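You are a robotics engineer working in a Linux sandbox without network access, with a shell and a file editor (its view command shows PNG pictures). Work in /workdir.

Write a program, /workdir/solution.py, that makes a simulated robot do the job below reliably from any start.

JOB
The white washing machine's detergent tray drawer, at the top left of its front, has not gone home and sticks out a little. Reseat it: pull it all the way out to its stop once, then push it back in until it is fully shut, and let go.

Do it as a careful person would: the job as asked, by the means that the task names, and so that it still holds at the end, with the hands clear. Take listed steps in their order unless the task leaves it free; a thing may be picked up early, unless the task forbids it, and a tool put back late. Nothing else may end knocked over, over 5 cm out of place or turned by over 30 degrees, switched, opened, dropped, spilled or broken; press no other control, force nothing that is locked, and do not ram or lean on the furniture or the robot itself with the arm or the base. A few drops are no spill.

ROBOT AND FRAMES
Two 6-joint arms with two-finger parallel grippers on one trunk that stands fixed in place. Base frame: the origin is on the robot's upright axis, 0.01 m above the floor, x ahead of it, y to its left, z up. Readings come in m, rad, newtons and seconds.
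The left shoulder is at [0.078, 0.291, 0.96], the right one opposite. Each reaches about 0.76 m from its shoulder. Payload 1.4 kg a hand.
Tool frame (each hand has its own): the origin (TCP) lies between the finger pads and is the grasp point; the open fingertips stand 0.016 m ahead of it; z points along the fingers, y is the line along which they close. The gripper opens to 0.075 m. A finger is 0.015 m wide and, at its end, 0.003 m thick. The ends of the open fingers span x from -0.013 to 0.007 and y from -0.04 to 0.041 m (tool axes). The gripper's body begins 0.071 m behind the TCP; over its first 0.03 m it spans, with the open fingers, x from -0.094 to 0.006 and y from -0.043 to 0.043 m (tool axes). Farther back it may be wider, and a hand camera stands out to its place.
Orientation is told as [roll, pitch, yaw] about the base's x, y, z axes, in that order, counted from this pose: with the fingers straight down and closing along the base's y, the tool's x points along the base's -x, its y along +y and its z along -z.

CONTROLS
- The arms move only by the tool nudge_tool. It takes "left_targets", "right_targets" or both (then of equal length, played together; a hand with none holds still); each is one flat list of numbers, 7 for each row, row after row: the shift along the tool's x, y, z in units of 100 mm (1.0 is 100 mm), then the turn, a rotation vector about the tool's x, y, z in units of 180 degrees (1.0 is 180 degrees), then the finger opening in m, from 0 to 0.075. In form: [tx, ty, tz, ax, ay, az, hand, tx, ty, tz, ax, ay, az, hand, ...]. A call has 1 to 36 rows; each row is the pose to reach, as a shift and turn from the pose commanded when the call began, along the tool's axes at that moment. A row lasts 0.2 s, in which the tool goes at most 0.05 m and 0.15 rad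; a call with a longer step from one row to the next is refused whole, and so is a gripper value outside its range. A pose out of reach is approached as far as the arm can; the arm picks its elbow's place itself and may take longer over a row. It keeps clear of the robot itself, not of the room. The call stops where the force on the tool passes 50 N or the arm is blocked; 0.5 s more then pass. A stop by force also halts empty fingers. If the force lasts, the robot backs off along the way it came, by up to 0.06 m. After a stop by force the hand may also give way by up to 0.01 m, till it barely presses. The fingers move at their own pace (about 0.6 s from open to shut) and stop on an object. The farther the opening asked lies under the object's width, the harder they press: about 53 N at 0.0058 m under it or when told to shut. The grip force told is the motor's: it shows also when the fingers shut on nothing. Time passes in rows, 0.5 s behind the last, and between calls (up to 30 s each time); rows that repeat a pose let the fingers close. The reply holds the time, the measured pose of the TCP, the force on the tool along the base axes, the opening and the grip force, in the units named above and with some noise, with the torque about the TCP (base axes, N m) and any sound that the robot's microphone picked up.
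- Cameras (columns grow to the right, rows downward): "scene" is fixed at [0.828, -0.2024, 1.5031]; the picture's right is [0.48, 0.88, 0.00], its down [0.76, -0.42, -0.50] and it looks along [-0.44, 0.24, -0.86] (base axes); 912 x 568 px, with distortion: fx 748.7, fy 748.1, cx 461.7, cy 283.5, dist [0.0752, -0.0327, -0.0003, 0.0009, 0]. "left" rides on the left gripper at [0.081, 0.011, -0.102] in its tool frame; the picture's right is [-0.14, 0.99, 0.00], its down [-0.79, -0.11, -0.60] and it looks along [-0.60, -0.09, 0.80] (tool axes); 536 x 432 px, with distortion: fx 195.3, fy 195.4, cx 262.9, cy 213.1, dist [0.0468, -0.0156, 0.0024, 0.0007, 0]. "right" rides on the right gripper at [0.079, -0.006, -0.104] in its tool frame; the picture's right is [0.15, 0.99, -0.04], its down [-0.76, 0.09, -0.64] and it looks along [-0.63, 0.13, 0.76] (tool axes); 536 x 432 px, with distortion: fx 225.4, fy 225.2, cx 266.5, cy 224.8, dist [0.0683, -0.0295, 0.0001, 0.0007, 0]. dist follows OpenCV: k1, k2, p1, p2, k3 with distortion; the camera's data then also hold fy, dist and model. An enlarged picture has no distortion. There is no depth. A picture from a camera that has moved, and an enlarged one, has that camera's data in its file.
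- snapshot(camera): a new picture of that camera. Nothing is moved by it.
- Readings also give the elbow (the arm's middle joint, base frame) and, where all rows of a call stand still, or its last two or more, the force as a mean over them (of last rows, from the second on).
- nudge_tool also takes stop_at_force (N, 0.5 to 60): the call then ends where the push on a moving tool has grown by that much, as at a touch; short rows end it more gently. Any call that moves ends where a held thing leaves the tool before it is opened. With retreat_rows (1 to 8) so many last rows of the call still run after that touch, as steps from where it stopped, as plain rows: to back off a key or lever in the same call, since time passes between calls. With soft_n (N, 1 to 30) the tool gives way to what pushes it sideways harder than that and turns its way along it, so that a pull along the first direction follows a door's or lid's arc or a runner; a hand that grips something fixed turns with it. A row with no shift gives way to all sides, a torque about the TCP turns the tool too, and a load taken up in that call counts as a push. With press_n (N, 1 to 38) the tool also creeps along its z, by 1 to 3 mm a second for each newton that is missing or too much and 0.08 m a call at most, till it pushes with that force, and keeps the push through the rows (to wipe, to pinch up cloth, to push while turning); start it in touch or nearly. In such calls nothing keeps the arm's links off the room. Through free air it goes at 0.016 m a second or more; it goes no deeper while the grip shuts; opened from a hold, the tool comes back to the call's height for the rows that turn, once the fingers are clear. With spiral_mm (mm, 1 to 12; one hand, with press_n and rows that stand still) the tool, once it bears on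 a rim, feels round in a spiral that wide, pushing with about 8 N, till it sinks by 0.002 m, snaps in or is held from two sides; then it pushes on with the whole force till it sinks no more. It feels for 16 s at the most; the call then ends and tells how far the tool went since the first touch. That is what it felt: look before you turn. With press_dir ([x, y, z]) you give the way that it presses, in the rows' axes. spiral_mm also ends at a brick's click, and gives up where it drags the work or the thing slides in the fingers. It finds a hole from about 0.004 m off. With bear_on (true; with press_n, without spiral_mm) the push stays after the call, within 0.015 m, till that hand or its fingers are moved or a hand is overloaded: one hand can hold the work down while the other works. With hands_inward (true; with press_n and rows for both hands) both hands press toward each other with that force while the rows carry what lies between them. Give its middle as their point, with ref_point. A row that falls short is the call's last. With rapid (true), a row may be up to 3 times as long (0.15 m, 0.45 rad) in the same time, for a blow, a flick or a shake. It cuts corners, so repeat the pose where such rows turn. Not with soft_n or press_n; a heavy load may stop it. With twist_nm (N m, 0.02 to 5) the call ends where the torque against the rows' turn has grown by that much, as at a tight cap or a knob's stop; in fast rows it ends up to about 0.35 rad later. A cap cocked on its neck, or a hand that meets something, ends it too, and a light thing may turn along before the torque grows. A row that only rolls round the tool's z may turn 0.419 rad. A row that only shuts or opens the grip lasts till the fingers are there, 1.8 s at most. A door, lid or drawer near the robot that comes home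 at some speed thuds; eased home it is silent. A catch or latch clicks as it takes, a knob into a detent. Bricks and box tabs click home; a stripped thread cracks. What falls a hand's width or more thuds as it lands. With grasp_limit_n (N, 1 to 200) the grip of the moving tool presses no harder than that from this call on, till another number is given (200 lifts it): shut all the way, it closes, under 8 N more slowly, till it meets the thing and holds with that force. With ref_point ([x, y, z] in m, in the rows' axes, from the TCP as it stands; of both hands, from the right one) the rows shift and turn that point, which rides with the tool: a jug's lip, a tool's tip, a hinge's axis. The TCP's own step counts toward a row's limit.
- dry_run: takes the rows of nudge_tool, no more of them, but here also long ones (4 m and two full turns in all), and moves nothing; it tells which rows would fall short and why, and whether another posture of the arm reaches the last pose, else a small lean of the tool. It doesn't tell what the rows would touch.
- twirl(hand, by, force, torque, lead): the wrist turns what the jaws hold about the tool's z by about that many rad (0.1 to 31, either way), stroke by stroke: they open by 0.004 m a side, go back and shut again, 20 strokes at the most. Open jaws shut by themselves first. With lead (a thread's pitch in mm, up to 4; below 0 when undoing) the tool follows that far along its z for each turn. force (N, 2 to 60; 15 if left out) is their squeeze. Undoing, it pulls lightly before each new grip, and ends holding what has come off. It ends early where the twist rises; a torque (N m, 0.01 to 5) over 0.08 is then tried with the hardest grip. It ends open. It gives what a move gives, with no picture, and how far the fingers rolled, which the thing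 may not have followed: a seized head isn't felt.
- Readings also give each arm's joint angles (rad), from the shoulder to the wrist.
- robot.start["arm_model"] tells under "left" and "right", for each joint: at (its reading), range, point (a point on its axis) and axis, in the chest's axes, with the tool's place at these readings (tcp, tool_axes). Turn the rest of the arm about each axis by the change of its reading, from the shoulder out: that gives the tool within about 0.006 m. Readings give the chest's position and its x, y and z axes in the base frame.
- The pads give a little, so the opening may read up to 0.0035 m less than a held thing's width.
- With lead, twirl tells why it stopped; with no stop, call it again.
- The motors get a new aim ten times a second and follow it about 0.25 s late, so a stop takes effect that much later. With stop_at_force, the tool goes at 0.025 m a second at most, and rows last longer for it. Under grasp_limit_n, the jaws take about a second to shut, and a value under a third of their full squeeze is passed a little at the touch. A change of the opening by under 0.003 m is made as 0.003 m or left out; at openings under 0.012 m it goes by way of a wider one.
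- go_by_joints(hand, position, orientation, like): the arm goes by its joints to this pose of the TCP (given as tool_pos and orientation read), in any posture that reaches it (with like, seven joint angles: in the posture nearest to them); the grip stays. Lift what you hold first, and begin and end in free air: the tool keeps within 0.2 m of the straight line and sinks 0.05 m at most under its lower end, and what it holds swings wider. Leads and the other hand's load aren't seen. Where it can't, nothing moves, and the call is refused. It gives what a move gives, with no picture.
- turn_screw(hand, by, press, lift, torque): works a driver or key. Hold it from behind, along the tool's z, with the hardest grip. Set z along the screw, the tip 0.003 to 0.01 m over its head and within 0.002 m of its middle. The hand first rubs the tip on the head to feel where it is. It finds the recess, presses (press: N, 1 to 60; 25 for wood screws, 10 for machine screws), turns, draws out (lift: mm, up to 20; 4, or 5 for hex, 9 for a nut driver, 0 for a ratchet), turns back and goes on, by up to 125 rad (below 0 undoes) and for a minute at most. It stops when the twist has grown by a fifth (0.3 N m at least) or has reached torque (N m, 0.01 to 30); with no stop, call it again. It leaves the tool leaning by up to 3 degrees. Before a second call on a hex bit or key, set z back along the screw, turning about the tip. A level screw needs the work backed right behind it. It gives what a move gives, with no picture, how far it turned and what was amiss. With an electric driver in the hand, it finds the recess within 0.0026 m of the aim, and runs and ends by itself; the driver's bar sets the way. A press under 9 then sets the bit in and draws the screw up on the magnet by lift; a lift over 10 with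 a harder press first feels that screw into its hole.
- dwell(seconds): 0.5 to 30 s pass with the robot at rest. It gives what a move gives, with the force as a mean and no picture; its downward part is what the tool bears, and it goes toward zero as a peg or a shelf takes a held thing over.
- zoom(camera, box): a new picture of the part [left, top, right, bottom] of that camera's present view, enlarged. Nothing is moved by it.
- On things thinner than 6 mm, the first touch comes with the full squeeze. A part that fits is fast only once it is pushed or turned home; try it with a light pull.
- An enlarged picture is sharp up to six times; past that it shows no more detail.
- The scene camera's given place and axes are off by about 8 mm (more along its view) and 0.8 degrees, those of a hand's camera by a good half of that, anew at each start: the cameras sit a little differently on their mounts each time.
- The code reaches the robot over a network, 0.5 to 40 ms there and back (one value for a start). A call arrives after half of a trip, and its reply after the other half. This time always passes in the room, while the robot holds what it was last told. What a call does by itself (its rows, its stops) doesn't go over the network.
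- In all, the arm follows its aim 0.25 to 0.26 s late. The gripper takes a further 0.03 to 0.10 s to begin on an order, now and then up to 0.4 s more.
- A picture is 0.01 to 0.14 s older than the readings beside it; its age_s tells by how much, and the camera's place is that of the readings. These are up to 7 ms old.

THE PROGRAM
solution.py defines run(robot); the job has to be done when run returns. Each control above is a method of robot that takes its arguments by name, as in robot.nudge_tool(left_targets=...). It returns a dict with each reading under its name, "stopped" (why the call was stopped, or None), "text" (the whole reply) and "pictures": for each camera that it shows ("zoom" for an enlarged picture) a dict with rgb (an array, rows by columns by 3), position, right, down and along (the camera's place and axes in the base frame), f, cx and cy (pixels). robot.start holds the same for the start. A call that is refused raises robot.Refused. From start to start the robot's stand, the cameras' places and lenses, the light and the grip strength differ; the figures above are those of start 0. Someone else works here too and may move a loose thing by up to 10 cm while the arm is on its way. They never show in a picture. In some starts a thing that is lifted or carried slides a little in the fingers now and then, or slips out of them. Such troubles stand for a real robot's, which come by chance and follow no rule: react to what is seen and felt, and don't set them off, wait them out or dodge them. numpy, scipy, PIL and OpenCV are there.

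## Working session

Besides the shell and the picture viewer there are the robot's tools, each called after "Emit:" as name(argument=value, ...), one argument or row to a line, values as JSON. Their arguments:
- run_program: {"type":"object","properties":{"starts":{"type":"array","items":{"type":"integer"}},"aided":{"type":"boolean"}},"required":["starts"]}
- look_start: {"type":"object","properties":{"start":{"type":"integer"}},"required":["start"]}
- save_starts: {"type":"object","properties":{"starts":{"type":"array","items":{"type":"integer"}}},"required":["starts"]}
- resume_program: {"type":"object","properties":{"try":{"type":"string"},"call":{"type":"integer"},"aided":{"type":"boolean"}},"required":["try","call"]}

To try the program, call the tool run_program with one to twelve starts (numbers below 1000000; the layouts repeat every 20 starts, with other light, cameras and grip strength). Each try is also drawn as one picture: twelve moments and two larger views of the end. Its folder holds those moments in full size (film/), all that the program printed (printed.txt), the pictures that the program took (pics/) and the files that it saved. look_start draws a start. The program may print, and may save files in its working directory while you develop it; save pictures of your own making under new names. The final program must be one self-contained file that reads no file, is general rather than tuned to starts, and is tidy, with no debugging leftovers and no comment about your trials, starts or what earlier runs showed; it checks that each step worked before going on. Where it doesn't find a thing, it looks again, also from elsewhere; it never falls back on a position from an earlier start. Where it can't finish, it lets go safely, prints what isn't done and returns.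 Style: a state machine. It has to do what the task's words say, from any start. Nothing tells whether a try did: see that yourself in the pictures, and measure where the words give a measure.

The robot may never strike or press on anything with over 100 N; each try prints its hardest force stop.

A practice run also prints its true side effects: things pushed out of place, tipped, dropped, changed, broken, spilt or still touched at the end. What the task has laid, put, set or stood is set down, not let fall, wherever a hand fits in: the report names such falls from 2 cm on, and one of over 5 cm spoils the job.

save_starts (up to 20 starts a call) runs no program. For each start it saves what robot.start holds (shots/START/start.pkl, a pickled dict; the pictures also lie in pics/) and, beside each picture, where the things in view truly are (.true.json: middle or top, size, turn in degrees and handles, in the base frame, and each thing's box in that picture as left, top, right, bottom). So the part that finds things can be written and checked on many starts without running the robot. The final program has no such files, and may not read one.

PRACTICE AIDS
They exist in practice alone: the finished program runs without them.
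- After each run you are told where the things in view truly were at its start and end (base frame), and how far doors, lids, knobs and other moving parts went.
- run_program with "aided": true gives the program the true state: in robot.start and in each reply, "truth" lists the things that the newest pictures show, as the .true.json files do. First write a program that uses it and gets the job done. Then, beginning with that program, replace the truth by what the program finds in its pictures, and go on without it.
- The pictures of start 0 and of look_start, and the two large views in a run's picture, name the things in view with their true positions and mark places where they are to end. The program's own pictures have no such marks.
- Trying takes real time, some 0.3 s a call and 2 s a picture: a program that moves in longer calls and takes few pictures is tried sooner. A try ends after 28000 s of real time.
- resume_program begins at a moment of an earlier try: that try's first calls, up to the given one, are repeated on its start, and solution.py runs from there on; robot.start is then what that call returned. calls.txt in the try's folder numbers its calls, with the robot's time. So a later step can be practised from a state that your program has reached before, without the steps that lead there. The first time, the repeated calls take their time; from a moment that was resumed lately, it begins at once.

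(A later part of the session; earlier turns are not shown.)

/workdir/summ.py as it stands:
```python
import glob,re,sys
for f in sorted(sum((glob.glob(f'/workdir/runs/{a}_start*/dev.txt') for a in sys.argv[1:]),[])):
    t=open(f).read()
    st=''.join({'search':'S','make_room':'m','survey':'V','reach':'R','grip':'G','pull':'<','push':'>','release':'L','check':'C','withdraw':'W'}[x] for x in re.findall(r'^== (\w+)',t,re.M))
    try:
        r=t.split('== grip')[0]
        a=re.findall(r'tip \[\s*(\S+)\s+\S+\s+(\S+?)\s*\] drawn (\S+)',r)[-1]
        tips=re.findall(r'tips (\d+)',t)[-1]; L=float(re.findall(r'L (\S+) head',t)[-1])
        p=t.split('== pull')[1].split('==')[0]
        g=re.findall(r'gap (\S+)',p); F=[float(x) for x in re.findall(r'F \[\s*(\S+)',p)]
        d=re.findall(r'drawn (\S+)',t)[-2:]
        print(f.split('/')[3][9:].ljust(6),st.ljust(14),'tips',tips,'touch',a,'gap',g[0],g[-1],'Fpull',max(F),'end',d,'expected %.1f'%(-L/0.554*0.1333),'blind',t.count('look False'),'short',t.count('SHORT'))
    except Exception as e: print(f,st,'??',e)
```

Emit:
run_program(
  starts=[900189,711112,722233,733354,744475,755596,766617,777738,788859,799962,611107,622218],
  aided=true,
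)

```text
start 900189: the program ran to its end; ended at 129 s after 75 calls; force stops 0; side effects: none; picture: runs/026_start900189/film.png
truly, at the start (base frame, m): detergent drawer middle [0.72, -0.024, 0.815], slid to 0.0212 (shut 0.0, open 0.159); dish brush middle [0.66, 0.351, 0.951], turned -139.0 degrees
truly, at the end (base frame, m): detergent drawer middle [0.735, -0.009, 0.815], slid to 0.0 (shut 0.0, open 0.159); dish brush middle [0.66, 0.351, 0.951], turned -139.0 degrees
truly, parts that move: detergent drawer slides from 0 (shut) to 159 (open) mm: 21.2 at the start, 0 to 158.8 on the way, 0 at the end
The drawer met its stop after 0.144 m.
The drawer is home, 0.020 m deeper than it was found.
Done: the drawer was pulled out to its stop and is shut.

start 711112: the program ran to its end; ended at 137 s after 81 calls; force stops 1, the hardest at 50 N; side effects: none; picture: runs/026_start711112/film.png
truly, at the start (base frame, m): detergent drawer middle [0.706, -0.073, 0.738], slid to 0.0192 (shut 0.0, open 0.144); dish brush middle [0.695, 0.292, 0.862], turned -153.0 degrees; steel mixing bowl middle [0.755, 0.075, 0.894], turned -174.0 degrees
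truly, at the end (base frame, m): detergent drawer middle [0.721, -0.061, 0.738], slid to 0.0 (shut 0.0, open 0.144); steel mixing bowl middle [0.755, 0.075, 0.894], turned -174.0 degrees; dish brush middle [0.695, 0.292, 0.862], turned -153.0 degrees; sponge middle [0.966, -0.277, 0.859]
truly, parts that move: detergent drawer slides from 0 (shut) to 144 (open) mm: 19.2 at the start, -0 to 144.3 on the way, 0 at the end; washing machine programme dial turns from 0 (shut) to 300 (open) degrees: -0 at the start, -0 to -0 on the way, -0 at the end; right sink cupboard door turns from 0 (shut) to 88 (open) degrees: 0 at the start, 0 to 0 on the way, 0 at the end
The drawer met its stop after 0.132 m.
The drawer is home, 0.019 m deeper than it was found.
Done: the drawer was pulled out to its stop and is shut.

start 722233: the program ran to its end; ended at 135 s after 79 calls; force stops 0; side effects: none; picture: runs/026_start722233/film.png
truly, at the start (base frame, m): detergent drawer middle [0.677, 0.006, 0.826], slid to 0.0211 (shut 0.0, open 0.158); dish brush middle [0.644, 0.412, 0.961], turned -133.0 degrees
truly, at the end (base frame, m): 
truly, parts that move: detergent drawer slides from 0 (shut) to 158 (open) mm: 21.1 at the start, 21.1 to 21.1 on the way, 21.1 at the end; washing machine programme dial turns from 0 (shut) to 300 (open) degrees: 0 at the start, 0 to 0 on the way, 0 at the end
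The drawer met its stop after 0.144 m.
The drawer is home, 0.020 m deeper than it was found.
Done: the drawer was pulled out to its stop and is shut.

start 733354: the program ran to its end; ended at 154 s after 90 calls; force stops 0; side effects: none; picture: runs/026_start733354/film.png
truly, at the start (base frame, m): detergent drawer middle [0.655, 0.051, 0.836], slid to 0.0213 (shut 0.0, open 0.16); dish brush middle [0.573, 0.441, 0.973], turned -127.0 degrees
truly, at the end (base frame, m): detergent drawer middle [0.669, 0.067, 0.836], slid to 0.0 (shut 0.0, open 0.16); dish brush middle [0.573, 0.441, 0.973], turned -127.0 degrees; sponge middle [0.939, -0.098, 0.969]; steel mixing bowl middle [0.71, 0.269, 1.008], turned -151.0 degrees
truly, parts that move: detergent drawer slides from 0 (shut) to 160 (open) mm: 21.3 at the start, -0 to 159.8 on the way, 0 at the end; washing machine programme dial turns from 0 (shut) to 300 (open) degrees: 0 at the start, 0 to 0 on the way, 0 at the end
The drawer met its stop after 0.146 m.
The drawer is home, 0.020 m deeper than it was found.
Done: the drawer was pulled out to its stop and is shut.

start 744475: the program ran to its end; ended at 136 s after 79 calls; force stops 0; side effects: none; picture: runs/026_start744475/film.png
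truly, at the start (base frame, m): detergent drawer middle [0.684, -0.036, 0.741], slid to 0.0193 (shut 0.0, open 0.145); dish brush middle [0.639, 0.36, 0.864], turned -140.0 degrees; kitchen tap lever middle [0.742, 0.629, 0.917], turned to -0.0 degrees (shut 0.0, open 40.0); kitchen tap spout middle [0.652, 0.638, 1.151], turned to 0.0 degrees (shut 0.0, open 60.0)
truly, at the end (base frame, m): detergent drawer middle [0.698, -0.023, 0.741], slid to 0.0 (shut 0.0, open 0.145); dish brush middle [0.639, 0.36, 0.864], turned -140.0 degrees; kitchen tap lever middle [0.742, 0.629, 0.917], turned to -0.0 degrees (shut 0.0, open 40.0); kitchen tap spout middle [0.652, 0.638, 1.151], turned to 0.0 degrees (shut 0.0, open 60.0); steel mixing bowl middle [0.728, 0.184, 0.897], turned -136.0 degrees; sponge middle [0.966, -0.111, 0.861]
truly, parts that move: detergent drawer slides from 0 (shut) to 145 (open) mm: 19.3 at the start, -0 to 144.5 on the way, 0 at the end; kitchen tap lever turns from 0 (shut) to 40 (open) degrees: -0 at the start, -0 to -0 on the way, -0 at the end; kitchen tap spout turns from 0 (shut) to 60 (open) degrees: 0 at the start, 0 to 0 on the way, 0 at the end; washing machine programme dial turns from 0 (shut) to 300 (open) degrees: -0 at the start, -0 to -0 on the way, -0 at the end; right sink cupboard door turns from 0 (shut) to 88 (open) degrees: 0 at the start, 0 to 0 on the way, 0 at the end
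The drawer met its stop after 0.134 m.
The drawer is home, 0.019 m deeper than it was found.
Done: the drawer was pulled out to its stop and is shut.

start 755596: the program ran to its end; ended at 132 s after 79 calls; force stops 0; side effects: none; picture: runs/026_start755596/film.png
truly, at the start (base frame, m): detergent drawer middle [0.694, -0.096, 0.739], slid to 0.0191 (shut 0.0, open 0.144)
truly, at the end (base frame, m): detergent drawer middle [0.709, -0.084, 0.739], slid to 0.0 (shut 0.0, open 0.144); sponge middle [0.919, -0.229, 0.858]; steel mixing bowl middle [0.8, 0.064, 0.893], turned 163.0 degrees
truly, parts that move: detergent drawer slides from 0 (shut) to 144 (open) mm: 19.1 at the start, -0 to 143.6 on the way, 0 at the end; right sink cupboard door turns from 0 (shut) to 88 (open) degrees: 0 at the start, 0 to 0 on the way, 0 at the end
The drawer met its stop after 0.133 m.
The drawer is home, 0.018 m deeper than it was found.
Done: the drawer was pulled out to its stop and is shut.

start 766617: the program ran to its end; ended at 133 s after 76 calls; force stops 0; side effects: none; picture: runs/026_start766617/film.png
truly, at the start (base frame, m): detergent drawer middle [0.651, 0.015, 0.801], slid to 0.0207 (shut 0.0, open 0.155); dish brush middle [0.605, 0.382, 0.933], turned -114.0 degrees; steel mixing bowl middle [0.724, 0.225, 0.967], turned -92.0 degrees; kitchen tap lever middle [0.726, 0.727, 0.989], turned to -0.0 degrees (shut 0.0, open 40.0)
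truly, at the end (base frame, m): detergent drawer middle [0.665, 0.03, 0.801], slid to 0.0 (shut 0.0, open 0.155); dish brush middle [0.605, 0.382, 0.933], turned -114.0 degrees; steel mixing bowl middle [0.724, 0.225, 0.967], turned -92.0 degrees; kitchen tap lever middle [0.726, 0.727, 0.989], turned to -0.0 degrees (shut 0.0, open 40.0)
truly, parts that move: detergent drawer slides from 0 (shut) to 155 (open) mm: 20.7 at the start, 0 to 154.9 on the way, 0 at the end; kitchen tap lever turns from 0 (shut) to 40 (open) degrees: -0 at the start, -0 to -0 on the way, -0 at the end; washing machine programme dial turns from 0 (shut) to 300 (open) degrees: 0 at the start, 0 to 0 on the way, 0 at the end
The drawer met its stop after 0.140 m.
The drawer is home, 0.021 m deeper than it was found.
Done: the drawer was pulled out to its stop and is shut.

start 777738: the program ran to its end; ended at 132 s after 75 calls; force stops 0; side effects: none; picture: runs/026_start777738/film.png
truly, at the start (base frame, m): detergent drawer middle [0.649, 0.046, 0.802], slid to 0.0209 (shut 0.0, open 0.156); dish brush middle [0.638, 0.485, 0.936], turned -128.0 degrees
truly, at the end (base frame, m): detergent drawer middle [0.663, 0.061, 0.802], slid to 0.0 (shut 0.0, open 0.156); washing machine programme dial middle [0.803, -0.153, 0.808], turned to 0.0 degrees (shut 0.0, open 300.0); dish brush middle [0.638, 0.485, 0.936], turned -128.0 degrees; steel mixing bowl middle [0.69, 0.205, 0.971], turned -161.0 degrees; washing machine power key middle [0.926, -0.258, 0.781], slid to -0.0 (shut 0.0, open 0.003)
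truly, parts that move: detergent drawer slides from 0 (shut) to 156 (open) mm: 20.9 at the start, -0 to 156.4 on the way, 0 at the end; washing machine programme dial turns from 0 (shut) to 300 (open) degrees: 0 at the start, 0 to 0 on the way, 0 at the end; washing machine power key slides from 0 (shut) to 3 (open) mm: -0 at the start, -0 to -0 on the way, -0 at the end
The drawer met its stop after 0.142 m.
The drawer is home, 0.021 m deeper than it was found.
Done: the drawer was pulled out to its stop and is shut.

start 788859: the program ran to its end; ended at 128 s after 75 calls; force stops 0; side effects: none; picture: runs/026_start788859/film.png
truly, at the start (base frame, m): detergent drawer middle [0.7, -0.013, 0.744], slid to 0.0193 (shut 0.0, open 0.145); steel mixing bowl middle [0.72, 0.142, 0.9], turned -127.0 degrees
truly, at the end (base frame, m): detergent drawer middle [0.713, 0.001, 0.744], slid to 0.0 (shut 0.0, open 0.145); steel mixing bowl middle [0.72, 0.142, 0.9], turned -127.0 degrees
truly, parts that move: detergent drawer slides from 0 (shut) to 145 (open) mm: 19.3 at the start, -0 to 145 on the way, 0 at the end; washing machine programme dial turns from 0 (shut) to 300 (open) degrees: -0 at the start, -0 to -0 on the way, -0 at the end; right sink cupboard door turns from 0 (shut) to 88 (open) degrees: 0 at the start, 0 to 0 on the way, 0 at the end
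The drawer met its stop after 0.131 m.
The drawer is home, 0.019 m deeper than it was found.
Done: the drawer was pulled out to its stop and is shut.

start 799962: the program ran to its end; ended at 139 s after 86 calls; force stops 0; side effects: none; picture: runs/026_start799962/film.png
truly, at the start (base frame, m): detergent drawer middle [0.57, 0.067, 0.823], slid to 0.0212 (shut 0.0, open 0.159); dish brush middle [0.568, 0.51, 0.959], turned -123.0 degrees; steel mixing bowl middle [0.58, 0.26, 0.994], turned -106.0 degrees
truly, at the end (base frame, m): detergent drawer middle [0.586, 0.081, 0.823], slid to 0.0001 (shut 0.0, open 0.159); dish brush middle [0.568, 0.51, 0.959], turned -123.0 degrees; steel mixing bowl middle [0.58, 0.26, 0.994], turned -106.0 degrees
truly, parts that move: detergent drawer slides from 0 (shut) to 159 (open) mm: 21.2 at the start, -0 to 158.9 on the way, 0.1 at the end; washing machine programme dial turns from 0 (shut) to 300 (open) degrees: 0 at the start, 0 to 0 on the way, 0 at the end
The drawer met its stop after 0.143 m.
The drawer is home, 0.021 m deeper than it was found.
Done: the drawer was pulled out to its stop and is shut.

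start 611107: the program ran to its end; ended at 129 s after 75 calls; force stops 0; side effects: none; picture: runs/026_start611107/film.png
truly, at the start (base frame, m): detergent drawer middle [0.752, -0.003, 0.735], slid to 0.0191 (shut 0.0, open 0.143); dish brush middle [0.698, 0.345, 0.857], turned -152.0 degrees; steel mixing bowl middle [0.792, 0.174, 0.889], turned -94.0 degrees
truly, at the end (base frame, m): detergent drawer middle [0.765, 0.012, 0.735], slid to 0.0001 (shut 0.0, open 0.143); dish brush middle [0.698, 0.345, 0.857], turned -152.0 degrees; steel mixing bowl middle [0.792, 0.174, 0.889], turned -94.0 degrees
truly, parts that move: detergent drawer slides from 0 (shut) to 143 (open) mm: 19.1 at the start, -0 to 142.9 on the way, 0.1 at the end; washing machine programme dial turns from 0 (shut) to 300 (open) degrees: -0 at the start, -0 to -0 on the way, -0 at the end; right sink cupboard door turns from 0 (shut) to 88 (open) degrees: 0 at the start, 0 to 0 on the way, 0 at the end
The drawer met its stop after 0.130 m.
The drawer is home, 0.017 m deeper than it was found.
Done: the drawer was pulled out to its stop and is shut.

start 622218: the program ran to its end; ended at 129 s after 74 calls; force stops 0; side effects: none; picture: runs/026_start622218/film.png
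truly, at the start (base frame, m): detergent drawer middle [0.649, 0.046, 0.802], slid to 0.0209 (shut 0.0, open 0.156); steel mixing bowl middle [0.69, 0.205, 0.971], turned -161.0 degrees; dish brush middle [0.638, 0.485, 0.936], turned -128.0 degrees; washing machine programme dial middle [0.803, -0.153, 0.808], turned to 0.0 degrees (shut 0.0, open 300.0)
truly, at the end (base frame, m): detergent drawer middle [0.663, 0.061, 0.802], slid to 0.0 (shut 0.0, open 0.156); steel mixing bowl middle [0.69, 0.205, 0.971], turned -161.0 degrees; dish brush middle [0.638, 0.485, 0.936], turned -128.0 degrees
truly, parts that move: detergent drawer slides from 0 (shut) to 156 (open) mm: 20.9 at the start, -0 to 156.4 on the way, 0 at the end; washing machine programme dial turns from 0 (shut) to 300 (open) degrees: 0 at the start, 0 to 0 on the way, 0 at the end
The drawer met its stop after 0.142 m.
The drawer is home, 0.021 m deeper than it was found.
Done: the drawer was pulled out to its stop and is shut.
```

```bash
cd /workdir && python3 summ.py 026; grep -h LEFT runs/026*/dev.txt | cut -c1-120
```

```text
611107 SmVRG<>LCW     tips 1 touch ('2.4', '0.9', '-0.8') gap 13.5 12.9 Fpull 15.4 end ['-18.5', '-17.4'] expected -19.2 blind 0 short 0
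622218 SmVRG<>LCW     tips 1 touch ('1.1', '0.6', '-0.7') gap 15.2 14.9 Fpull 13.9 end ['-21.0', '-20.9'] expected -20.8 blind 0 short 0
711112 SmVRG<>LCW     tips 1 touch ('0.3', '0.6', '-0.0') gap 13.7 13.4 Fpull 13.6 end ['-20.1', '-19.3'] expected -19.3 blind 0 short 0
722233 SmVRG<>LCW     tips 1 touch ('0.7', '0.9', '-2.2') gap 14.9 14.9 Fpull 17.2 end ['-20.7', '-20.2'] expected -21.2 blind 0 short 0
733354 SmVRG<>LCW     tips 1 touch ('0.3', '0.2', '-2.0') gap 15.0 15.0 Fpull 18.4 end ['-20.9', '-20.5'] expected -21.4 blind 0 short 1
744475 SmVRG<>LCW     tips 1 touch ('1.5', '0.9', '-1.6') gap 13.8 13.7 Fpull 14.0 end ['-18.9', '-18.6'] expected -19.4 blind 0 short 0
755596 SmVRG<>LCW     tips 1 touch ('1.3', '0.8', '0.0') gap 14.0 13.8 Fpull 14.8 end ['-18.4', '-18.5'] expected -19.3 blind 0 short 0
766617 SmVRG<>LCW     tips 1 touch ('0.4', '1.1', '-1.1') gap 14.5 14.5 Fpull 16.2 end ['-20.7', '-20.6'] expected -20.7 blind 0 short 0
777738 SmVRG<>LCW     tips 1 touch ('1.4', '0.5', '-0.4') gap 15.0 15.0 Fpull 13.4 end ['-20.9', '-20.7'] expected -20.8 blind 0 short 0
788859 SmVRG<>LCW     tips 1 touch ('1.7', '0.6', '-0.1') gap 13.3 13.3 Fpull 15.0 end ['-19.4', '-19.1'] expected -19.5 blind 0 short 0
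799962 SSmVRG<>LCW    tips 1 touch ('0.5', '0.2', '-1.9') gap 16.0 15.6 Fpull 16.2 end ['-21.3', '-21.0'] expected -21.0 blind 0 short 0
900189 SmVRG<>LCW     tips 1 touch ('0.9', '1.7', '-2.0') gap 14.6 14.6 Fpull 14.5 end ['-20.6', '-20.1'] expected -21.4 blind 0 short 0
```

```bash
cd /workdir && ls && cp main.py solution.py && wc -l solution.py && cat solution.py
```

```text
base_explore.py
cam.py
cover.py
data.py
dev.txt
devlog.py
faults.py
faults2.py
faults3.py
feas.py
kin.py
m.png
m2.png
m_left.png
m_right.png
m_scene.png
main.py
main_v1.py
main_v2.py
main_v3.py
main_v4.py
mdbg.py
mont.py
pics
rdbg.py
replay.py
runs
seat.py
shots
solution.py
start0
summ.py
t1.py
t2.py
t3.py
t4.py
tip2.py
tip3.py
tip4.py
tipdbg.py
tipset.py
tmp_ends.png
vis.py
835 solution.py
"""Reseat the washing machine's detergent drawer: out to its stop once, then fully shut.

The right hand does the job and its camera does the seeing. The room's straight edges tell how
the hand is truly turned, the lettering on the drawer's front serves as a range mark, and the
grip ridge under it is pinched from above and below. Both ends of the travel are found by feel.

"Room axes" are (into the machine, to the left, up). A "spot" is where the lettering shows when
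the front is seen square on: (right, down, length), each divided by the distance to the front.
"""
from enum import Enum, auto

import cv2
import numpy as np
from scipy.ndimage import gaussian_filter, label
from scipy.optimize import least_squares
from scipy.signal import find_peaks
from scipy.spatial.transform import Rotation

UP = np.array([0.0, 0.0, 1.0])
FINGERS_DOWN = np.diag([-1.0, 1.0, -1.0])
TIP_AHEAD = 0.016           # fingertips ahead of the TCP
TIP_THICKNESS = 0.004       # of a finger just behind its end
ROW_SECONDS = 0.2
MOST_ROWS = 34              # moving rows in a call; two more let the arm settle

LOOKOUT = np.array([0.30, 0.04, -0.03])     # TCP from the shoulder's upright axis, when looking around
LOOKOUT_HEADING, LOOKOUT_PITCH = 0.45, 0.55
LOOKS = ((0.0, 0.0), (0.35, 0.0), (-0.35, 0.0),             # (swing about the shoulder, drop)
         (0.15, 0.08), (-0.15, 0.08), (0.5, 0.08), (-0.7, 0.04))

PRINT_PIXELS = 160          # length of the lettering in its stored picture
PRINT_SHAPE = (48, 184)

HANDS_APART = 0.27          # along the front, so that the arms don't meet
OPENING = 0.028             # of the fingers on their way to the ridge
TIP_OVER_RIDGE = 0.005      # where the upper fingertip meets the front to grip
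JOINT_FRICTION = 12.0       # the force that may be read with the hand in free air
HELD_GAPS = (0.008, 0.021)  # finger gaps that mean the ridge is held
LEAST_STROKE, MOST_STROKE = 0.07, 0.25      # how much farther out than it was found the drawer comes
LEAST_SEATING, MOST_SEATING = 0.006, 0.06   # how much deeper than it was found it goes
STROKE = 0.04               # slid in one call
PULL_TOUCH, PUSH_TOUCH = 7.0, 11.0          # rises of force that end a stroke
STOP_FORCE = 8.0            # over the sliding force, to tell the outer stop
SEAT_FORCE = 25.0           # the least with which the drawer is pressed home
SEAT_GIVE = 45e-6           # m per N: a drawer that gives more than this still rides on its catch
MOST_LOAD = 42.0            # more than any catch or stiff runner takes


def unit(v):
    v = np.asarray(v, float)
    return v / np.linalg.norm(v, axis=-1, keepdims=True)


def turn(vector):
    return Rotation.from_rotvec(vector).as_matrix()


def turn_vector(matrix):
    return Rotation.from_matrix(matrix).as_rotvec()


class View:
    """A hand camera picture, with the camera's place in the tool frame."""

    def __init__(self, picture, tcp, axes, gap):
        self.tcp, self.axes, self.gap = tcp, axes, gap
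        self.gray = np.asarray(picture["rgb"], np.float32).mean(axis=2)
        self.focal = np.array([picture["f"], picture.get("fy", picture["f"])], float)
        self.centre = np.array([picture["cx"], picture["cy"]], float)
        self.dist = np.asarray(picture.get("dist", np.zeros(5)), float)
        camera = np.array([picture["right"], picture["down"], picture["along"]], float).T
        self.mount = Rotation.from_matrix(axes.T @ camera).as_matrix()
        self.eye = axes.T @ (np.asarray(picture["position"], float) - tcp)

    def rays(self, pixels):
        """Directions in the tool frame for pixels."""
        flat = (np.asarray(pixels, float).reshape(-1, 1, 2) - self.centre) / self.focal
        flat = cv2.undistortPoints(flat, np.eye(3), self.dist).reshape(-1, 2)
        return unit(np.c_[flat, np.ones(len(flat))] @ self.mount.T)

    def pixels(self, rays):
        """Pixels for directions in the tool frame; those the lens can't see lie far out on their side."""
        local = np.asarray(rays, float) @ self.mount
        depth = np.maximum(local[..., 2], 0.2 * np.hypot(local[..., 0], local[..., 1]) + 1e-9)
        x, y = local[..., 0] / depth, local[..., 1] / depth
        k1, k2, p1, p2, k3 = self.dist
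        r2 = np.minimum(x * x + y * y, 3.0)
        gain = 1 + r2 * (k1 + r2 * (k2 + r2 * k3))
        bent = np.stack([x * gain + 2 * p1 * x * y + p2 * (r2 + 2 * x * x),
                         y * gain + p1 * (r2 + 2 * y * y) + 2 * p2 * x * y], axis=-1)
        return bent * self.focal + self.centre

    def gripper_mask(self):
        """True where the hand itself may be in the picture."""
        half = self.gap / 2
        hull = [[x, side * (half + wide), z] for side in (-1, 1) for x, wide, z in
                ((0.008, 0.01, 0.024), (0.01, 0.035, -0.045), (-0.01, 0.055, -0.075), (-0.05, 0.06, -0.14))]
        outline = cv2.convexHull(self.pixels(np.array(hull) - self.eye).astype(np.int32))
        return cv2.fillConvexPoly(np.zeros(self.gray.shape, np.uint8), outline, 1) > 0


def straight_edges(view):
    """The room's straight edges: normals of their planes of sight (base axes), scaled by length."""
    lifted = (255 * np.sqrt(view.gray / 255)).astype(np.uint8)
    lifted = cv2.createCLAHE(3.0, (4, 4)).apply(cv2.GaussianBlur(lifted, (0, 0), 0.7))
    found = cv2.createLineSegmentDetector().detect(lifted)[0]
    ends = np.zeros((0, 2, 2)) if found is None else found.reshape(-1, 2, 2)
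    middle = np.clip(ends.mean(axis=1).astype(int), 0, np.array(view.gray.shape[::-1]) - 1)
    keep = ~view.gripper_mask()[middle[:, 1], middle[:, 0]]
    keep &= np.linalg.norm(ends[:, 0] - ends[:, 1], axis=1) > 14
    keep &= np.linalg.norm((ends - view.centre) / view.focal, axis=2).max(axis=1) < 1.6
    if not keep.any():
        return np.zeros((0, 3))
    return np.cross(view.rays(ends[keep, 0]), view.rays(ends[keep, 1])) @ view.axes.T


def fit_room(edges, guess, doubt):
    """Refine the turn from read base axes to room axes, so that the edges run along the latter."""
    normals, lengths = unit(edges), np.linalg.norm(edges, axis=1)
    spread = np.hypot(0.003, 0.0012 / lengths)
    change = np.zeros(3)
    for gate in (0.04, 0.025, 0.012):
        misses = np.abs(normals @ (turn(change) @ guess).T)
        along = misses.argmin(axis=1)
        used = np.flatnonzero(misses.min(axis=1) < gate + spread)

        def residuals(x):
            miss = (normals @ (turn(x) @ guess).T)[used, along[used]] / spread[used]
            return np.r_[miss / (1 + miss ** 2 / 4) ** 0.25, x / doubt]

        change = least_squares(residuals, change, x_scale=0.01).x
    return turn(change) @ guess


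def find_room(edges):
    """The turn from read base axes to axes that are upright and square to the furniture."""
    normals, lengths = unit(edges), np.linalg.norm(edges, axis=1)
    tilts = np.radians(np.arange(-9, 9.1, 1.5))
    leans = turn([[a, b, 0] for a in tilts for b in tilts])
    yaws = turn(np.radians(np.arange(0, 90, 1.0))[:, None] * UP)
    guesses = (yaws[:, None] @ leans[None]).reshape(-1, 3, 3)
    misses = np.abs(guesses @ normals.T).min(axis=1)
    best = guesses[np.argmax(np.exp(-(misses / 0.02) ** 2) @ lengths)]
    return fit_room(edges, best, 0.1)


def sight_lines(centre, step, shape):
    """Room directions (ahead, left, up) of a grid on the front, given in tangents (right, down)."""
    rows, columns = np.indices(shape, float)
    right = centre[0] + (columns - (shape[1] - 1) / 2) * step
    down = centre[1] + (rows - (shape[0] - 1) / 2) * step
    return np.stack([np.ones(shape), -right, -down], axis=-1)


def flatten(view, room, centre, step, shape):
    """The furniture's front as if seen square on, and where it shows clear of the hand."""
    pixels = view.pixels(sight_lines(centre, step, shape) @ room @ view.axes).astype(np.float32)
    middle = pixels[shape[0] // 2, shape[1] // 2:shape[1] // 2 + 2]
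    density = float(np.clip(np.linalg.norm(middle[1] - middle[0]), 0.1, 4))
    source = cv2.GaussianBlur(view.gray, (0, 0), 0.4 * density) if density > 1.2 else view.gray
    flat = cv2.remap(source, pixels, None, cv2.INTER_CUBIC, borderMode=cv2.BORDER_REPLICATE)
    clear = cv2.remap((~view.gripper_mask()).astype(np.uint8), pixels, None, cv2.INTER_NEAREST) > 0
    return np.maximum(flat, 1), clear, density


def ink(flat, size):
    """How much darker thin marks are than the ground they lie on, and that ground."""
    smooth = cv2.GaussianBlur(flat, (0, 0), 1.0)
    ground = cv2.morphologyEx(smooth, cv2.MORPH_CLOSE, np.ones((size, size), np.uint8))
    return 1 - smooth / ground, ground


def level_marks(flat, clear, size, darkness):
    """Boxes of dark, level streaks that stand alone on a light, plain ground; the likeliest first."""
    dark, ground = ink(flat, size)
    marks = cv2.morphologyEx((dark > darkness).astype(np.uint8), cv2.MORPH_CLOSE,
                             np.ones((3, size // 2 | 1), np.uint8))
    light = np.median(flat[clear]) if clear.any() else 255
    found = []
    for x, y, w, h, _ in cv2.connectedComponentsWithStats(marks)[2][1:]:
        rim = max(4, w // 8)
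        if w < 1.5 * size or not 2.5 < w / h < 14 or min(x, y) < rim:
            continue
        around = np.s_[y - rim:y + h + rim, x - rim:x + w + rim]
        ring = np.ones(dark[around].shape, bool)
        ring[rim - 1:rim + h + 1, rim - 1:rim + w + 1] = False
        low, middle, high = np.percentile(ground[around][ring], [5, 50, 95])
        if clear[y:y + h, x - 2:x + w + 2].all() and low > 0.55 * high and middle > 0.8 * light:
            contrast = dark[y:y + h, x:x + w].mean() - 2 * dark[around][ring].mean()
            found.append((contrast * middle * low / high, (x, y, w, h)))
    return [box for _, box in sorted(found, reverse=True)], dark


def box_spot(box, centre, step, shape):
    """A box of a flattened picture as a spot: right, down and length, in tangents."""
    x, y, w, h = box
    return np.array([centre[0] + (x + (w - shape[1]) / 2) * step,
                     centre[1] + (y + (h - shape[0]) / 2) * step, w * step])


def print_candidates(view, room):
    """Spots in a wide picture that may be a line of print."""
    grid = (0.0, 0.4), 1 / 350, (640, 900)
    flat, clear, _ = flatten(view, room, *grid)
    return [box_spot(box, *grid) for box in level_marks(flat, clear, 15, 0.09)[0]]


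def read_print(view, room, spot):
    """If lettering shows at the spot: its exact spot and a picture of its ink, else None."""
    grid = spot[:2], spot[2] / 240, (160, 440)
    flat, clear, _ = flatten(view, room, *grid)
    boxes, dark = level_marks(flat, clear, 51, 0.15)
    for x, y, w, h in boxes:
        line = dark[y + h // 2:y + h * 3 // 4 + 1, x:x + w].mean(axis=0)
        strokes = len(find_peaks(line, prominence=0.25 * line.max())[0])
        if w > 150 and strokes >= 7:
            spot = box_spot((x, y, w, h), *grid)
            flat = flatten(view, room, spot[:2], spot[2] / PRINT_PIXELS, PRINT_SHAPE)[0]
            return spot, ink(flat, 21)[0]
    return None


def track_print(view, room, pattern, spot, slack):
    """The spot of the known lettering near where it is expected, else None."""
    step, shape = spot[2] / PRINT_PIXELS, (300, 480)
    flat, _, density = flatten(view, room, spot[:2], step, shape)
    dark, ground = ink(flat, 27)
    level = np.median(ground[shape[0] // 2 - 30:shape[0] // 2 + 30, shape[1] // 2 - 60:shape[1] // 2 + 60])
    light = cv2.erode((ground > 0.45 * level).astype(np.uint8), np.ones((9, 9), np.uint8))
    pattern = cv2.GaussianBlur(pattern, (0, 0), 0.6 / min(density, 1))
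    best = (-1, None)
    for scale in np.exp(np.arange(-slack, slack + 1e-6, 0.02)):
        sized = cv2.resize(pattern, None, fx=scale, fy=scale)
        _, score, _, corner = cv2.minMaxLoc(cv2.matchTemplate(dark, sized, cv2.TM_CCOEFF_NORMED))
        if score > best[0]:
            best = (score, np.float32([[scale, 0, corner[0]], [0, scale, corner[1]]]))
    try:
        score, warp = cv2.findTransformECC(pattern, dark, best[1], cv2.MOTION_AFFINE,
                                           (cv2.TERM_CRITERIA_COUNT | cv2.TERM_CRITERIA_EPS, 60, 1e-6), light, 5)
    except cv2.error:
        return None
    if score < 0.9 or abs(warp[1, 1] / warp[0, 0] - 1) > 0.3:
        return None
    middle = warp @ [(PRINT_SHAPE[1] - 1) / 2, (PRINT_SHAPE[0] - 1) / 2, 1]
    return np.r_[spot[:2] + (middle - (np.array(shape[::-1]) - 1) / 2) * step, spot[2] * warp[0, 0]]


def find_ridge(view, room, spot, print_length):
    """The grip ridge under the print: the middle of the line where its top meets the front,
    from the print's middle (room axes). None if no such light bar shows."""
    cell, shape, below = 0.0005, (180, 440), 0.068
    tangent = spot[2] / print_length
    flat, clear, _ = flatten(view, room, spot[:2] + [0, below * tangent], cell * tangent, shape)
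    slope = gaussian_filter(np.log(flat), (2, 4), order=(1, 0)) * clear
    columns = np.s_[shape[1] // 2 - 60:shape[1] // 2 + 60]
    profile = slope[:, columns].sum(axis=1) / np.maximum(clear[:, columns].sum(axis=1), 30)
    noise = np.median(np.abs(profile))
    for top in find_peaks(profile[:-30], height=max(0.45 * profile.max(), 4 * noise))[0]:
        bottom = top + 14 + int(np.argmin(profile[top + 14:top + 42]))
        runs, _ = label(slope[max(top - 2, 0):top + 3].max(axis=0) > 0.35 * profile[top])
        run = np.flatnonzero(runs == 1 + np.argmax(np.bincount(runs)[1:]))
        if profile[bottom] < -0.25 * profile[top] and 0.04 < len(run) * cell < 0.16:
            right = (run.mean() - (shape[1] - 1) / 2) * cell
            down = below + (top - (shape[0] - 1) / 2) * cell
            return np.array([0, -right, -down])
    return None


def find_fingertips(views):
    """The point between the fingertips in the tool frame as the camera sees it, else None.
    The views are blended: the fingers stay in place in them, while the room blurs."""
    view, cell, shape = views[-1], 0.0002, (220, 400)
    sight = np.array([0, 0, TIP_AHEAD]) - view.eye
    across = np.array([0.0, 1.0, 0.0])
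    outward = unit(np.cross(across, sight))
    rows, columns = ((index - index.mean()) * cell for index in np.indices(shape))
    pixels = view.pixels(sight + rows[..., None] * outward + columns[..., None] * across)
    blend = np.exp(np.mean([np.log1p(other.gray) for other in views], axis=0))
    flat = cv2.remap(blend, pixels.astype(np.float32), None, cv2.INTER_LINEAR, borderMode=cv2.BORDER_REPLICATE)
    flat = cv2.GaussianBlur(flat, (0, 0), 1.5)
    finger, ground = np.percentile(flat, [3, 60])
    points = []
    for share in (0.5, 0.42, 0.35, 0.28, 0.22, 0.15):
< truncated lines 329-570 >
... straight_edges(view)
        if len(edges) < 10:
            return State.SEARCH
        rooms = turn(np.outer(np.arange(4) * np.pi / 2, UP)) @ find_room(edges)
        facing = rooms[:, 0] @ view.axes @ view.mount[:, 2]
        for room in rooms[np.argsort(-facing)[:2]]:
            for spot in print_candidates(view, room)[:4]:
                enlarged = arm.enlarge(view, room, spot)
                lettering = read_print(enlarged, room, spot)
                if lettering is not None:
                    self.drawer = self.take_range(enlarged, edges, room, *lettering)
                    return State.SEARCH if self.drawer is None else State.MAKE_ROOM
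        return State.SEARCH

    def make_room(self):
        """If the left hand hangs near the drawer's path, take it aside and away from the furniture."""
        idle, drawer = self.idle_arm, self.drawer
        lacking = HANDS_APART - (idle.tcp - drawer.middle) @ drawer.leftward
        if lacking > 0.01:
            idle.shift(lacking * (drawer.leftward - 0.3 * drawer.inward), touch=20)
            if idle.stopped:
                idle.shift(-0.02 * drawer.leftward)
        return State.SURVEY

    def survey(self):
        """Come nearer in the grip's attitude and measure the front, the ridge and the fingertips."""
        arm, drawer = self.arm, self.drawer
        self.choose_attitude(nearest=-0.16, farthest=0.04)
        views, ridges = [], []
        for clearance, height in ((0.15, 0.025), (0.11, 0.015), (0.075, 0.01), (0.045, 0.01)):
            arm.go(self.tcp_for(clearance, height), self.grip_axes)
            view = arm.view()
            spot = drawer.sight(view, slack=0.25)
            if spot is None:
                return State.SEARCH
            views.append((view, spot))
            if 0.06 < clearance < 0.13:
                ridges.append((arm.enlarge(view, drawer.room, spot), spot))
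            if len(views) == 3:
                drawer.triangulate(views, heading_doubt=0.03)
        edges = np.vstack([straight_edges(view) for view, _ in views])
        drawer.room = fit_room(edges, drawer.room, doubt=0.03)
        sightings = self.track_again(views)
        if len(sightings) < 3 or drawer.triangulate(sightings, heading_doubt=0.1) > 0.004:
            return State.SEARCH
        ridges = [find_ridge(view, drawer.room, spot, drawer.print_length)
                  for view, spot in self.track_again(ridges) + sightings[1:3]]
        ridges = [ridge for ridge in ridges if ridge is not None]
        if not ridges:
            return State.SEARCH
        drawer.ridge = np.array([0, ridges[0][1], np.median([ridge[2] for ridge in ridges])])
        near_views = [view for view, _ in views]
        tips = [find_fingertips(near_views), find_fingertips(self.far_views + near_views)]
        tips = [tip for tip in tips if tip is not None]
        if not tips:
            return State.SEARCH
        self.fingertips = tips[0]
        if self.found_at is None:
            self.found_at = drawer.middle.copy()
        return State.REACH if self.seated_at is None else State.CHECK

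    def reach(self):
        """Steer by the camera till the upper fingertip rests on the front, just over the ridge."""
        arm, drawer = self.arm, self.drawer
        free_force, free_place = JOINT_FRICTION, self.drawn()
        for _ in range(30):
            ahead, left, up = self.tip_to_front(self.aim)
            if ahead < 0.012 and abs(up) > 0.006:
                break
            # The joints' friction lifts the hand as it advances, so the height is set right first.
            step = np.clip(0.4 * ahead, 0.003, 0.008) if abs(up) < max(0.003, ahead - 0.022) else 0.002
            arm.shift(drawer.level @ [step, left * (ahead > 0.015), 0.7 * up], speed=0.03)
            if arm.stopped or not self.look():
                break
            left_over = self.tip_to_front(self.aim)[0]
            held_up = ahead - left_over < 0.5 * step
            if left_over > 0.018 and not held_up:
                free_force, free_place = max(self.push_along(drawer.inward), 2), self.drawn()
            elif self.push_along(drawer.inward) > free_force + 6 or self.drawn() < free_place - 0.003:
                if left_over < 0.009:
                    return State.GRIP
                self.aim += 0.003       # so early a touch is on the ridge's face
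                break
            elif left_over < -0.006 or (left_over < 0.005 and held_up):
                return State.GRIP
        return State.RELEASE

    def grip(self):
        """Pinch the ridge, following up so that the slanted upper finger stays at the front."""
        arm, inward = self.arm, self.drawer.inward
        arm.shift(inward * 0.001 * (2 + self.missed_grips), opening=0.02)
        arm.shift(inward * 0.001, opening=0.0)
        if self.holding():
            return State.PUSH if self.pulled_out else State.PULL
        self.missed_grips += 1
        self.aim -= 0.002
        return State.RELEASE

    def pull(self):
        """Draw the drawer out till it stands firm against a pull."""
        if self.slide(-self.drawer.inward) is Feel.LOST:
            return State.RELEASE
        if self.drawn() < LEAST_STROKE:
            raise Unable(f"the drawer sticks after {self.drawn():.3f} m")
        self.pulled_out = True
        print(f"The drawer met its stop after {self.drawn():.3f} m.")
        return State.PUSH

    def push(self):
        """Slide the drawer back by its ridge and press it through its catch."""
        self.arm.heard = ""
        if self.slide(self.drawer.inward) is Feel.FIRM:
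            self.ease_off(self.drawer.inward)
            self.look()
            self.seated_at = self.drawn()
        return State.RELEASE

    def release(self):
        """Let go, back away and see where the drawer stands."""
        slipped = self.arm.gap < HELD_GAPS[0]
        self.let_go(0.045)
        if not self.look():
            return State.SEARCH
        if slipped and not self.pulled_out and self.drawn() > LEAST_STROKE:
            # Pulling free of the grip twice at the same place also shows the stop.
            self.pulled_out = self.slipped_at is not None and abs(self.drawn() - self.slipped_at) < 0.004
            self.slipped_at = self.drawn()
        return State.REACH if self.seated_at is None else State.CHECK

    def check(self):
        """See that the drawer stands deeper than it was found, and has stayed where it was pressed."""
        if self.drawn() > min(self.seated_at + 0.0025, -LEAST_SEATING):
            self.seated_at = None
            return State.REACH
        self.shut = True
        print(f"The drawer is home, {-self.drawn():.3f} m deeper than it was found.")
        return State.WITHDRAW

    def withdraw(self):
        """Take the hand well clear of the machine."""
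        if self.found_at is not None:
            if self.tip_to_front(0.0)[0] < 0.025:
                self.let_go(0.03)
            clearance = self.tip_to_front(0.0)[0]
            self.arm.shift(self.drawer.level @ [min(clearance - 0.14, 0), 0, 0.04], opening=OPENING)
        return State.END

    # Seeing

    def take_range(self, first, edges, room, spot, pattern):
        """Step toward the lettering, whose growth tells its distance; a Drawer if it is on one."""
        arm = self.arm
        sight = unit([1, -spot[0], -spot[1]]) @ room
        arm.shift(0.09 * sight, touch=25)
        view = arm.view()
        rooms = turn(np.outer(np.arange(4) * np.pi / 2, UP)) @ find_room(np.vstack([edges, straight_edges(view)]))
        room = rooms[np.argmax(rooms[:, 0] @ room[0])]
        ahead, left, up = room @ sight
        lettering = read_print(first, room, np.array([-left / ahead, -up / ahead, spot[2]]))
        if lettering is None:
            return None
        spot, pattern = lettering
        guess = spot * [1, 1, 1.25]
        second = arm.enlarge(view, room, guess)
        nearer = track_print(second, room, pattern, guess, slack=0.2)
        if nearer is None:
            return None
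        drawer = Drawer(room, pattern)
        drawer.triangulate([(first, spot), (second, nearer)], heading_doubt=0.01)
        if not 0.03 < drawer.print_length < 0.18 or np.linalg.norm(drawer.middle - arm.shoulder()) > 0.9:
            return None
        drawer.ridge = find_ridge(second, room, nearer, drawer.print_length)
        return None if drawer.ridge is None else drawer

    def track_again(self, sightings):
        """The same (view, spot) pairs under the latest room axes."""
        drawer = self.drawer
        again = [(view, track_print(view, drawer.room, drawer.pattern, spot, 0.1)) for view, spot in sightings]
        return [(view, spot) for view, spot in again if spot is not None]

    def look(self):
        """Refresh the drawer's place from a new picture; False if it doesn't show in two."""
        return any(self.drawer.sight(self.arm.view()) is not None for _ in range(2))

    # Geometry

    def choose_attitude(self, nearest, farthest):
        """Take the flattest, squarest grip with which the arm can follow the ridge that far."""
        drawer = self.drawer
        ridge = drawer.middle + drawer.level @ drawer.ridge + (self.drawn() - TIP_AHEAD) * drawer.inward
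        choices = [(heading, pitch) for heading in (0, -8, 8, -16) for pitch in range(14, 33, 3)]
        least = np.inf
        for heading, pitch in sorted(choices, key=lambda choice: choice[1] + 0.6 * abs(choice[0])):
            axes = drawer.room.T @ hand_axes(np.radians(heading), np.radians(pitch))
            short = max(self.arm.shortfall(ridge + depth * drawer.inward, axes) for depth in (nearest, farthest))
            if short < least - 0.001:
                least, self.grip_axes = short, axes
            if short < 0.001:
                return

    def drawn(self):
        """How much farther out the drawer stands than it was found."""
        return 0.0 if self.found_at is None else (self.found_at - self.drawer.middle) @ self.drawer.inward

    def tcp_for(self, clearance, height, axes=None):
        """The TCP's place that puts the upper fingertip so far before the front and over the ridge."""
        drawer = self.drawer
        axes = self.grip_axes if axes is None else axes
        tip = drawer.room @ axes @ (self.fingertips - [0, self.arm.gap / 2, 0])
        return drawer.middle + drawer.level @ (drawer.ridge + [-clearance, 0, height] - tip)

    def tip_to_front(self, height):
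        """The way, in room axes, from the upper fingertip to the front at that height over the ridge."""
        return self.drawer.level.T @ (self.tcp_for(0.0, height, self.arm.axes) - self.arm.tcp)

    # Feeling

    def holding(self):
        return HELD_GAPS[0] < self.arm.gap < HELD_GAPS[1]

    def push_along(self, way):
        return -self.arm.force @ way

    def slide(self, way):
        """Move the held drawer that way till it stands firm or the ridge is lost."""
        arm, drawer = self.arm, self.drawer
        hold = drawer.middle - arm.tcp
        touch, at_end = (PULL_TOUCH, self.at_stop) if way @ drawer.inward < 0 else (PUSH_TOUCH, self.at_seat)
        feel, halted = Feel.SLIDES, True
        while feel is Feel.SLIDES:
            if not -MOST_SEATING < self.drawn() < MOST_STROKE:
                raise Unable("what is held moves farther than the drawer can")
            if halted:
                feel, halted = self.lean(way, at_end), False
            else:
                halted = self.stroke(way, touch)
            drawer.middle = arm.tcp + hold
        return feel

    def stroke(self, way, touch):
        """Slide on slowly; True if something held the hand up or the ridge left it."""
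        arm = self.arm
        start = arm.tcp
        arm.shift(way * STROKE, speed=0.008, touch=touch)
        return (bool(arm.stopped) or not self.holding() or (arm.tcp - start) @ way < STROKE - 0.004
                or self.push_along(way) > self.sliding_force + 4)

    def lean(self, way, at_end):
        """Build up force in small steps till the end is felt, the hand moves on or the ridge is lost."""
        arm = self.arm
        start = arm.tcp
        trace = []
        for _ in range(30):
            if not self.holding():
                break
            trace.append((self.push_along(way), (arm.tcp - start) @ way))
            spare = MOST_LOAD - np.linalg.norm(arm.force)
            if spare <= 0 or at_end(trace):
                return Feel.FIRM
            if trace[-1][1] > 0.008 and trace[-1][0] < trace[-2][0] + 2:
                self.sliding_force = trace[-1][0]
                return Feel.SLIDES
            arm.shift(way * np.clip(spare * 0.0001, 0.001, 0.003), speed=0.003)
            if (arm.stopped or arm.fell_short) and trace[-1][0] > SEAT_FORCE:
                return Feel.FIRM
            if arm.fell_short and not self.gain_reach(way):
                break
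        return Feel.LOST

    def gain_reach(self, way):
        """Turn the hand a little on the ridge so that the arm can go on; False if it has turned enough."""
        arm, left = self.arm, self.drawer.leftward
        if np.linalg.norm(turn_vector(arm.axes @ self.grip_axes.T)) > 0.2:
            return False
        choices = turn(0.035 * np.array([left, -left, UP, -UP])) @ arm.axes
        arm.shift(axes=min(choices, key=lambda axes: arm.shortfall(arm.tcp + 0.03 * way, axes)))
        return True

    def at_stop(self, trace):
        """Whether a trace of (force, advance) ends at the outer stop, and not on a stiff runner."""
        return self.drawn() > LEAST_STROKE and trace[-1][0] >= self.sliding_force + STOP_FORCE

    def at_seat(self, trace):
        """Whether a trace of (force, advance) ends past the catch: heard to, or giving no more."""
        force, advance = trace[-1]
        unyielding = any(force / 2 <= less <= force - 7 and advance - before < SEAT_GIVE * (force - less)
                         for less, before in trace)
        return force >= SEAT_FORCE and (unyielding or "thud" in self.arm.heard or "click" in self.arm.heard)

    def ease_off(self, way):
        """Take the commanded pose back till the hand hardly pushes that way any more."""
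        for _ in range(15):
            excess = self.push_along(way) - 4
            if excess < 0:
                return
            self.arm.shift(-way * np.clip(excess * 0.0002, 0.001, 0.004), speed=0.03)

    def let_go(self, clearance):
        """Unload the hand, open it, back straight away from the front and set the hand straight again."""
        arm, inward = self.arm, self.drawer.inward
        self.ease_off(inward)
        if self.holding():
            self.ease_off(-inward)
            arm.shift(opening=arm.gap + 0.006)
            arm.shift(-0.004 * inward, opening=OPENING)
        arm.shift(inward * min(self.tip_to_front(0.0)[0] - clearance, -0.015), speed=0.04)
        arm.shift(opening=OPENING, axes=self.grip_axes)


def run(robot):
    Reseat(robot).run()
```

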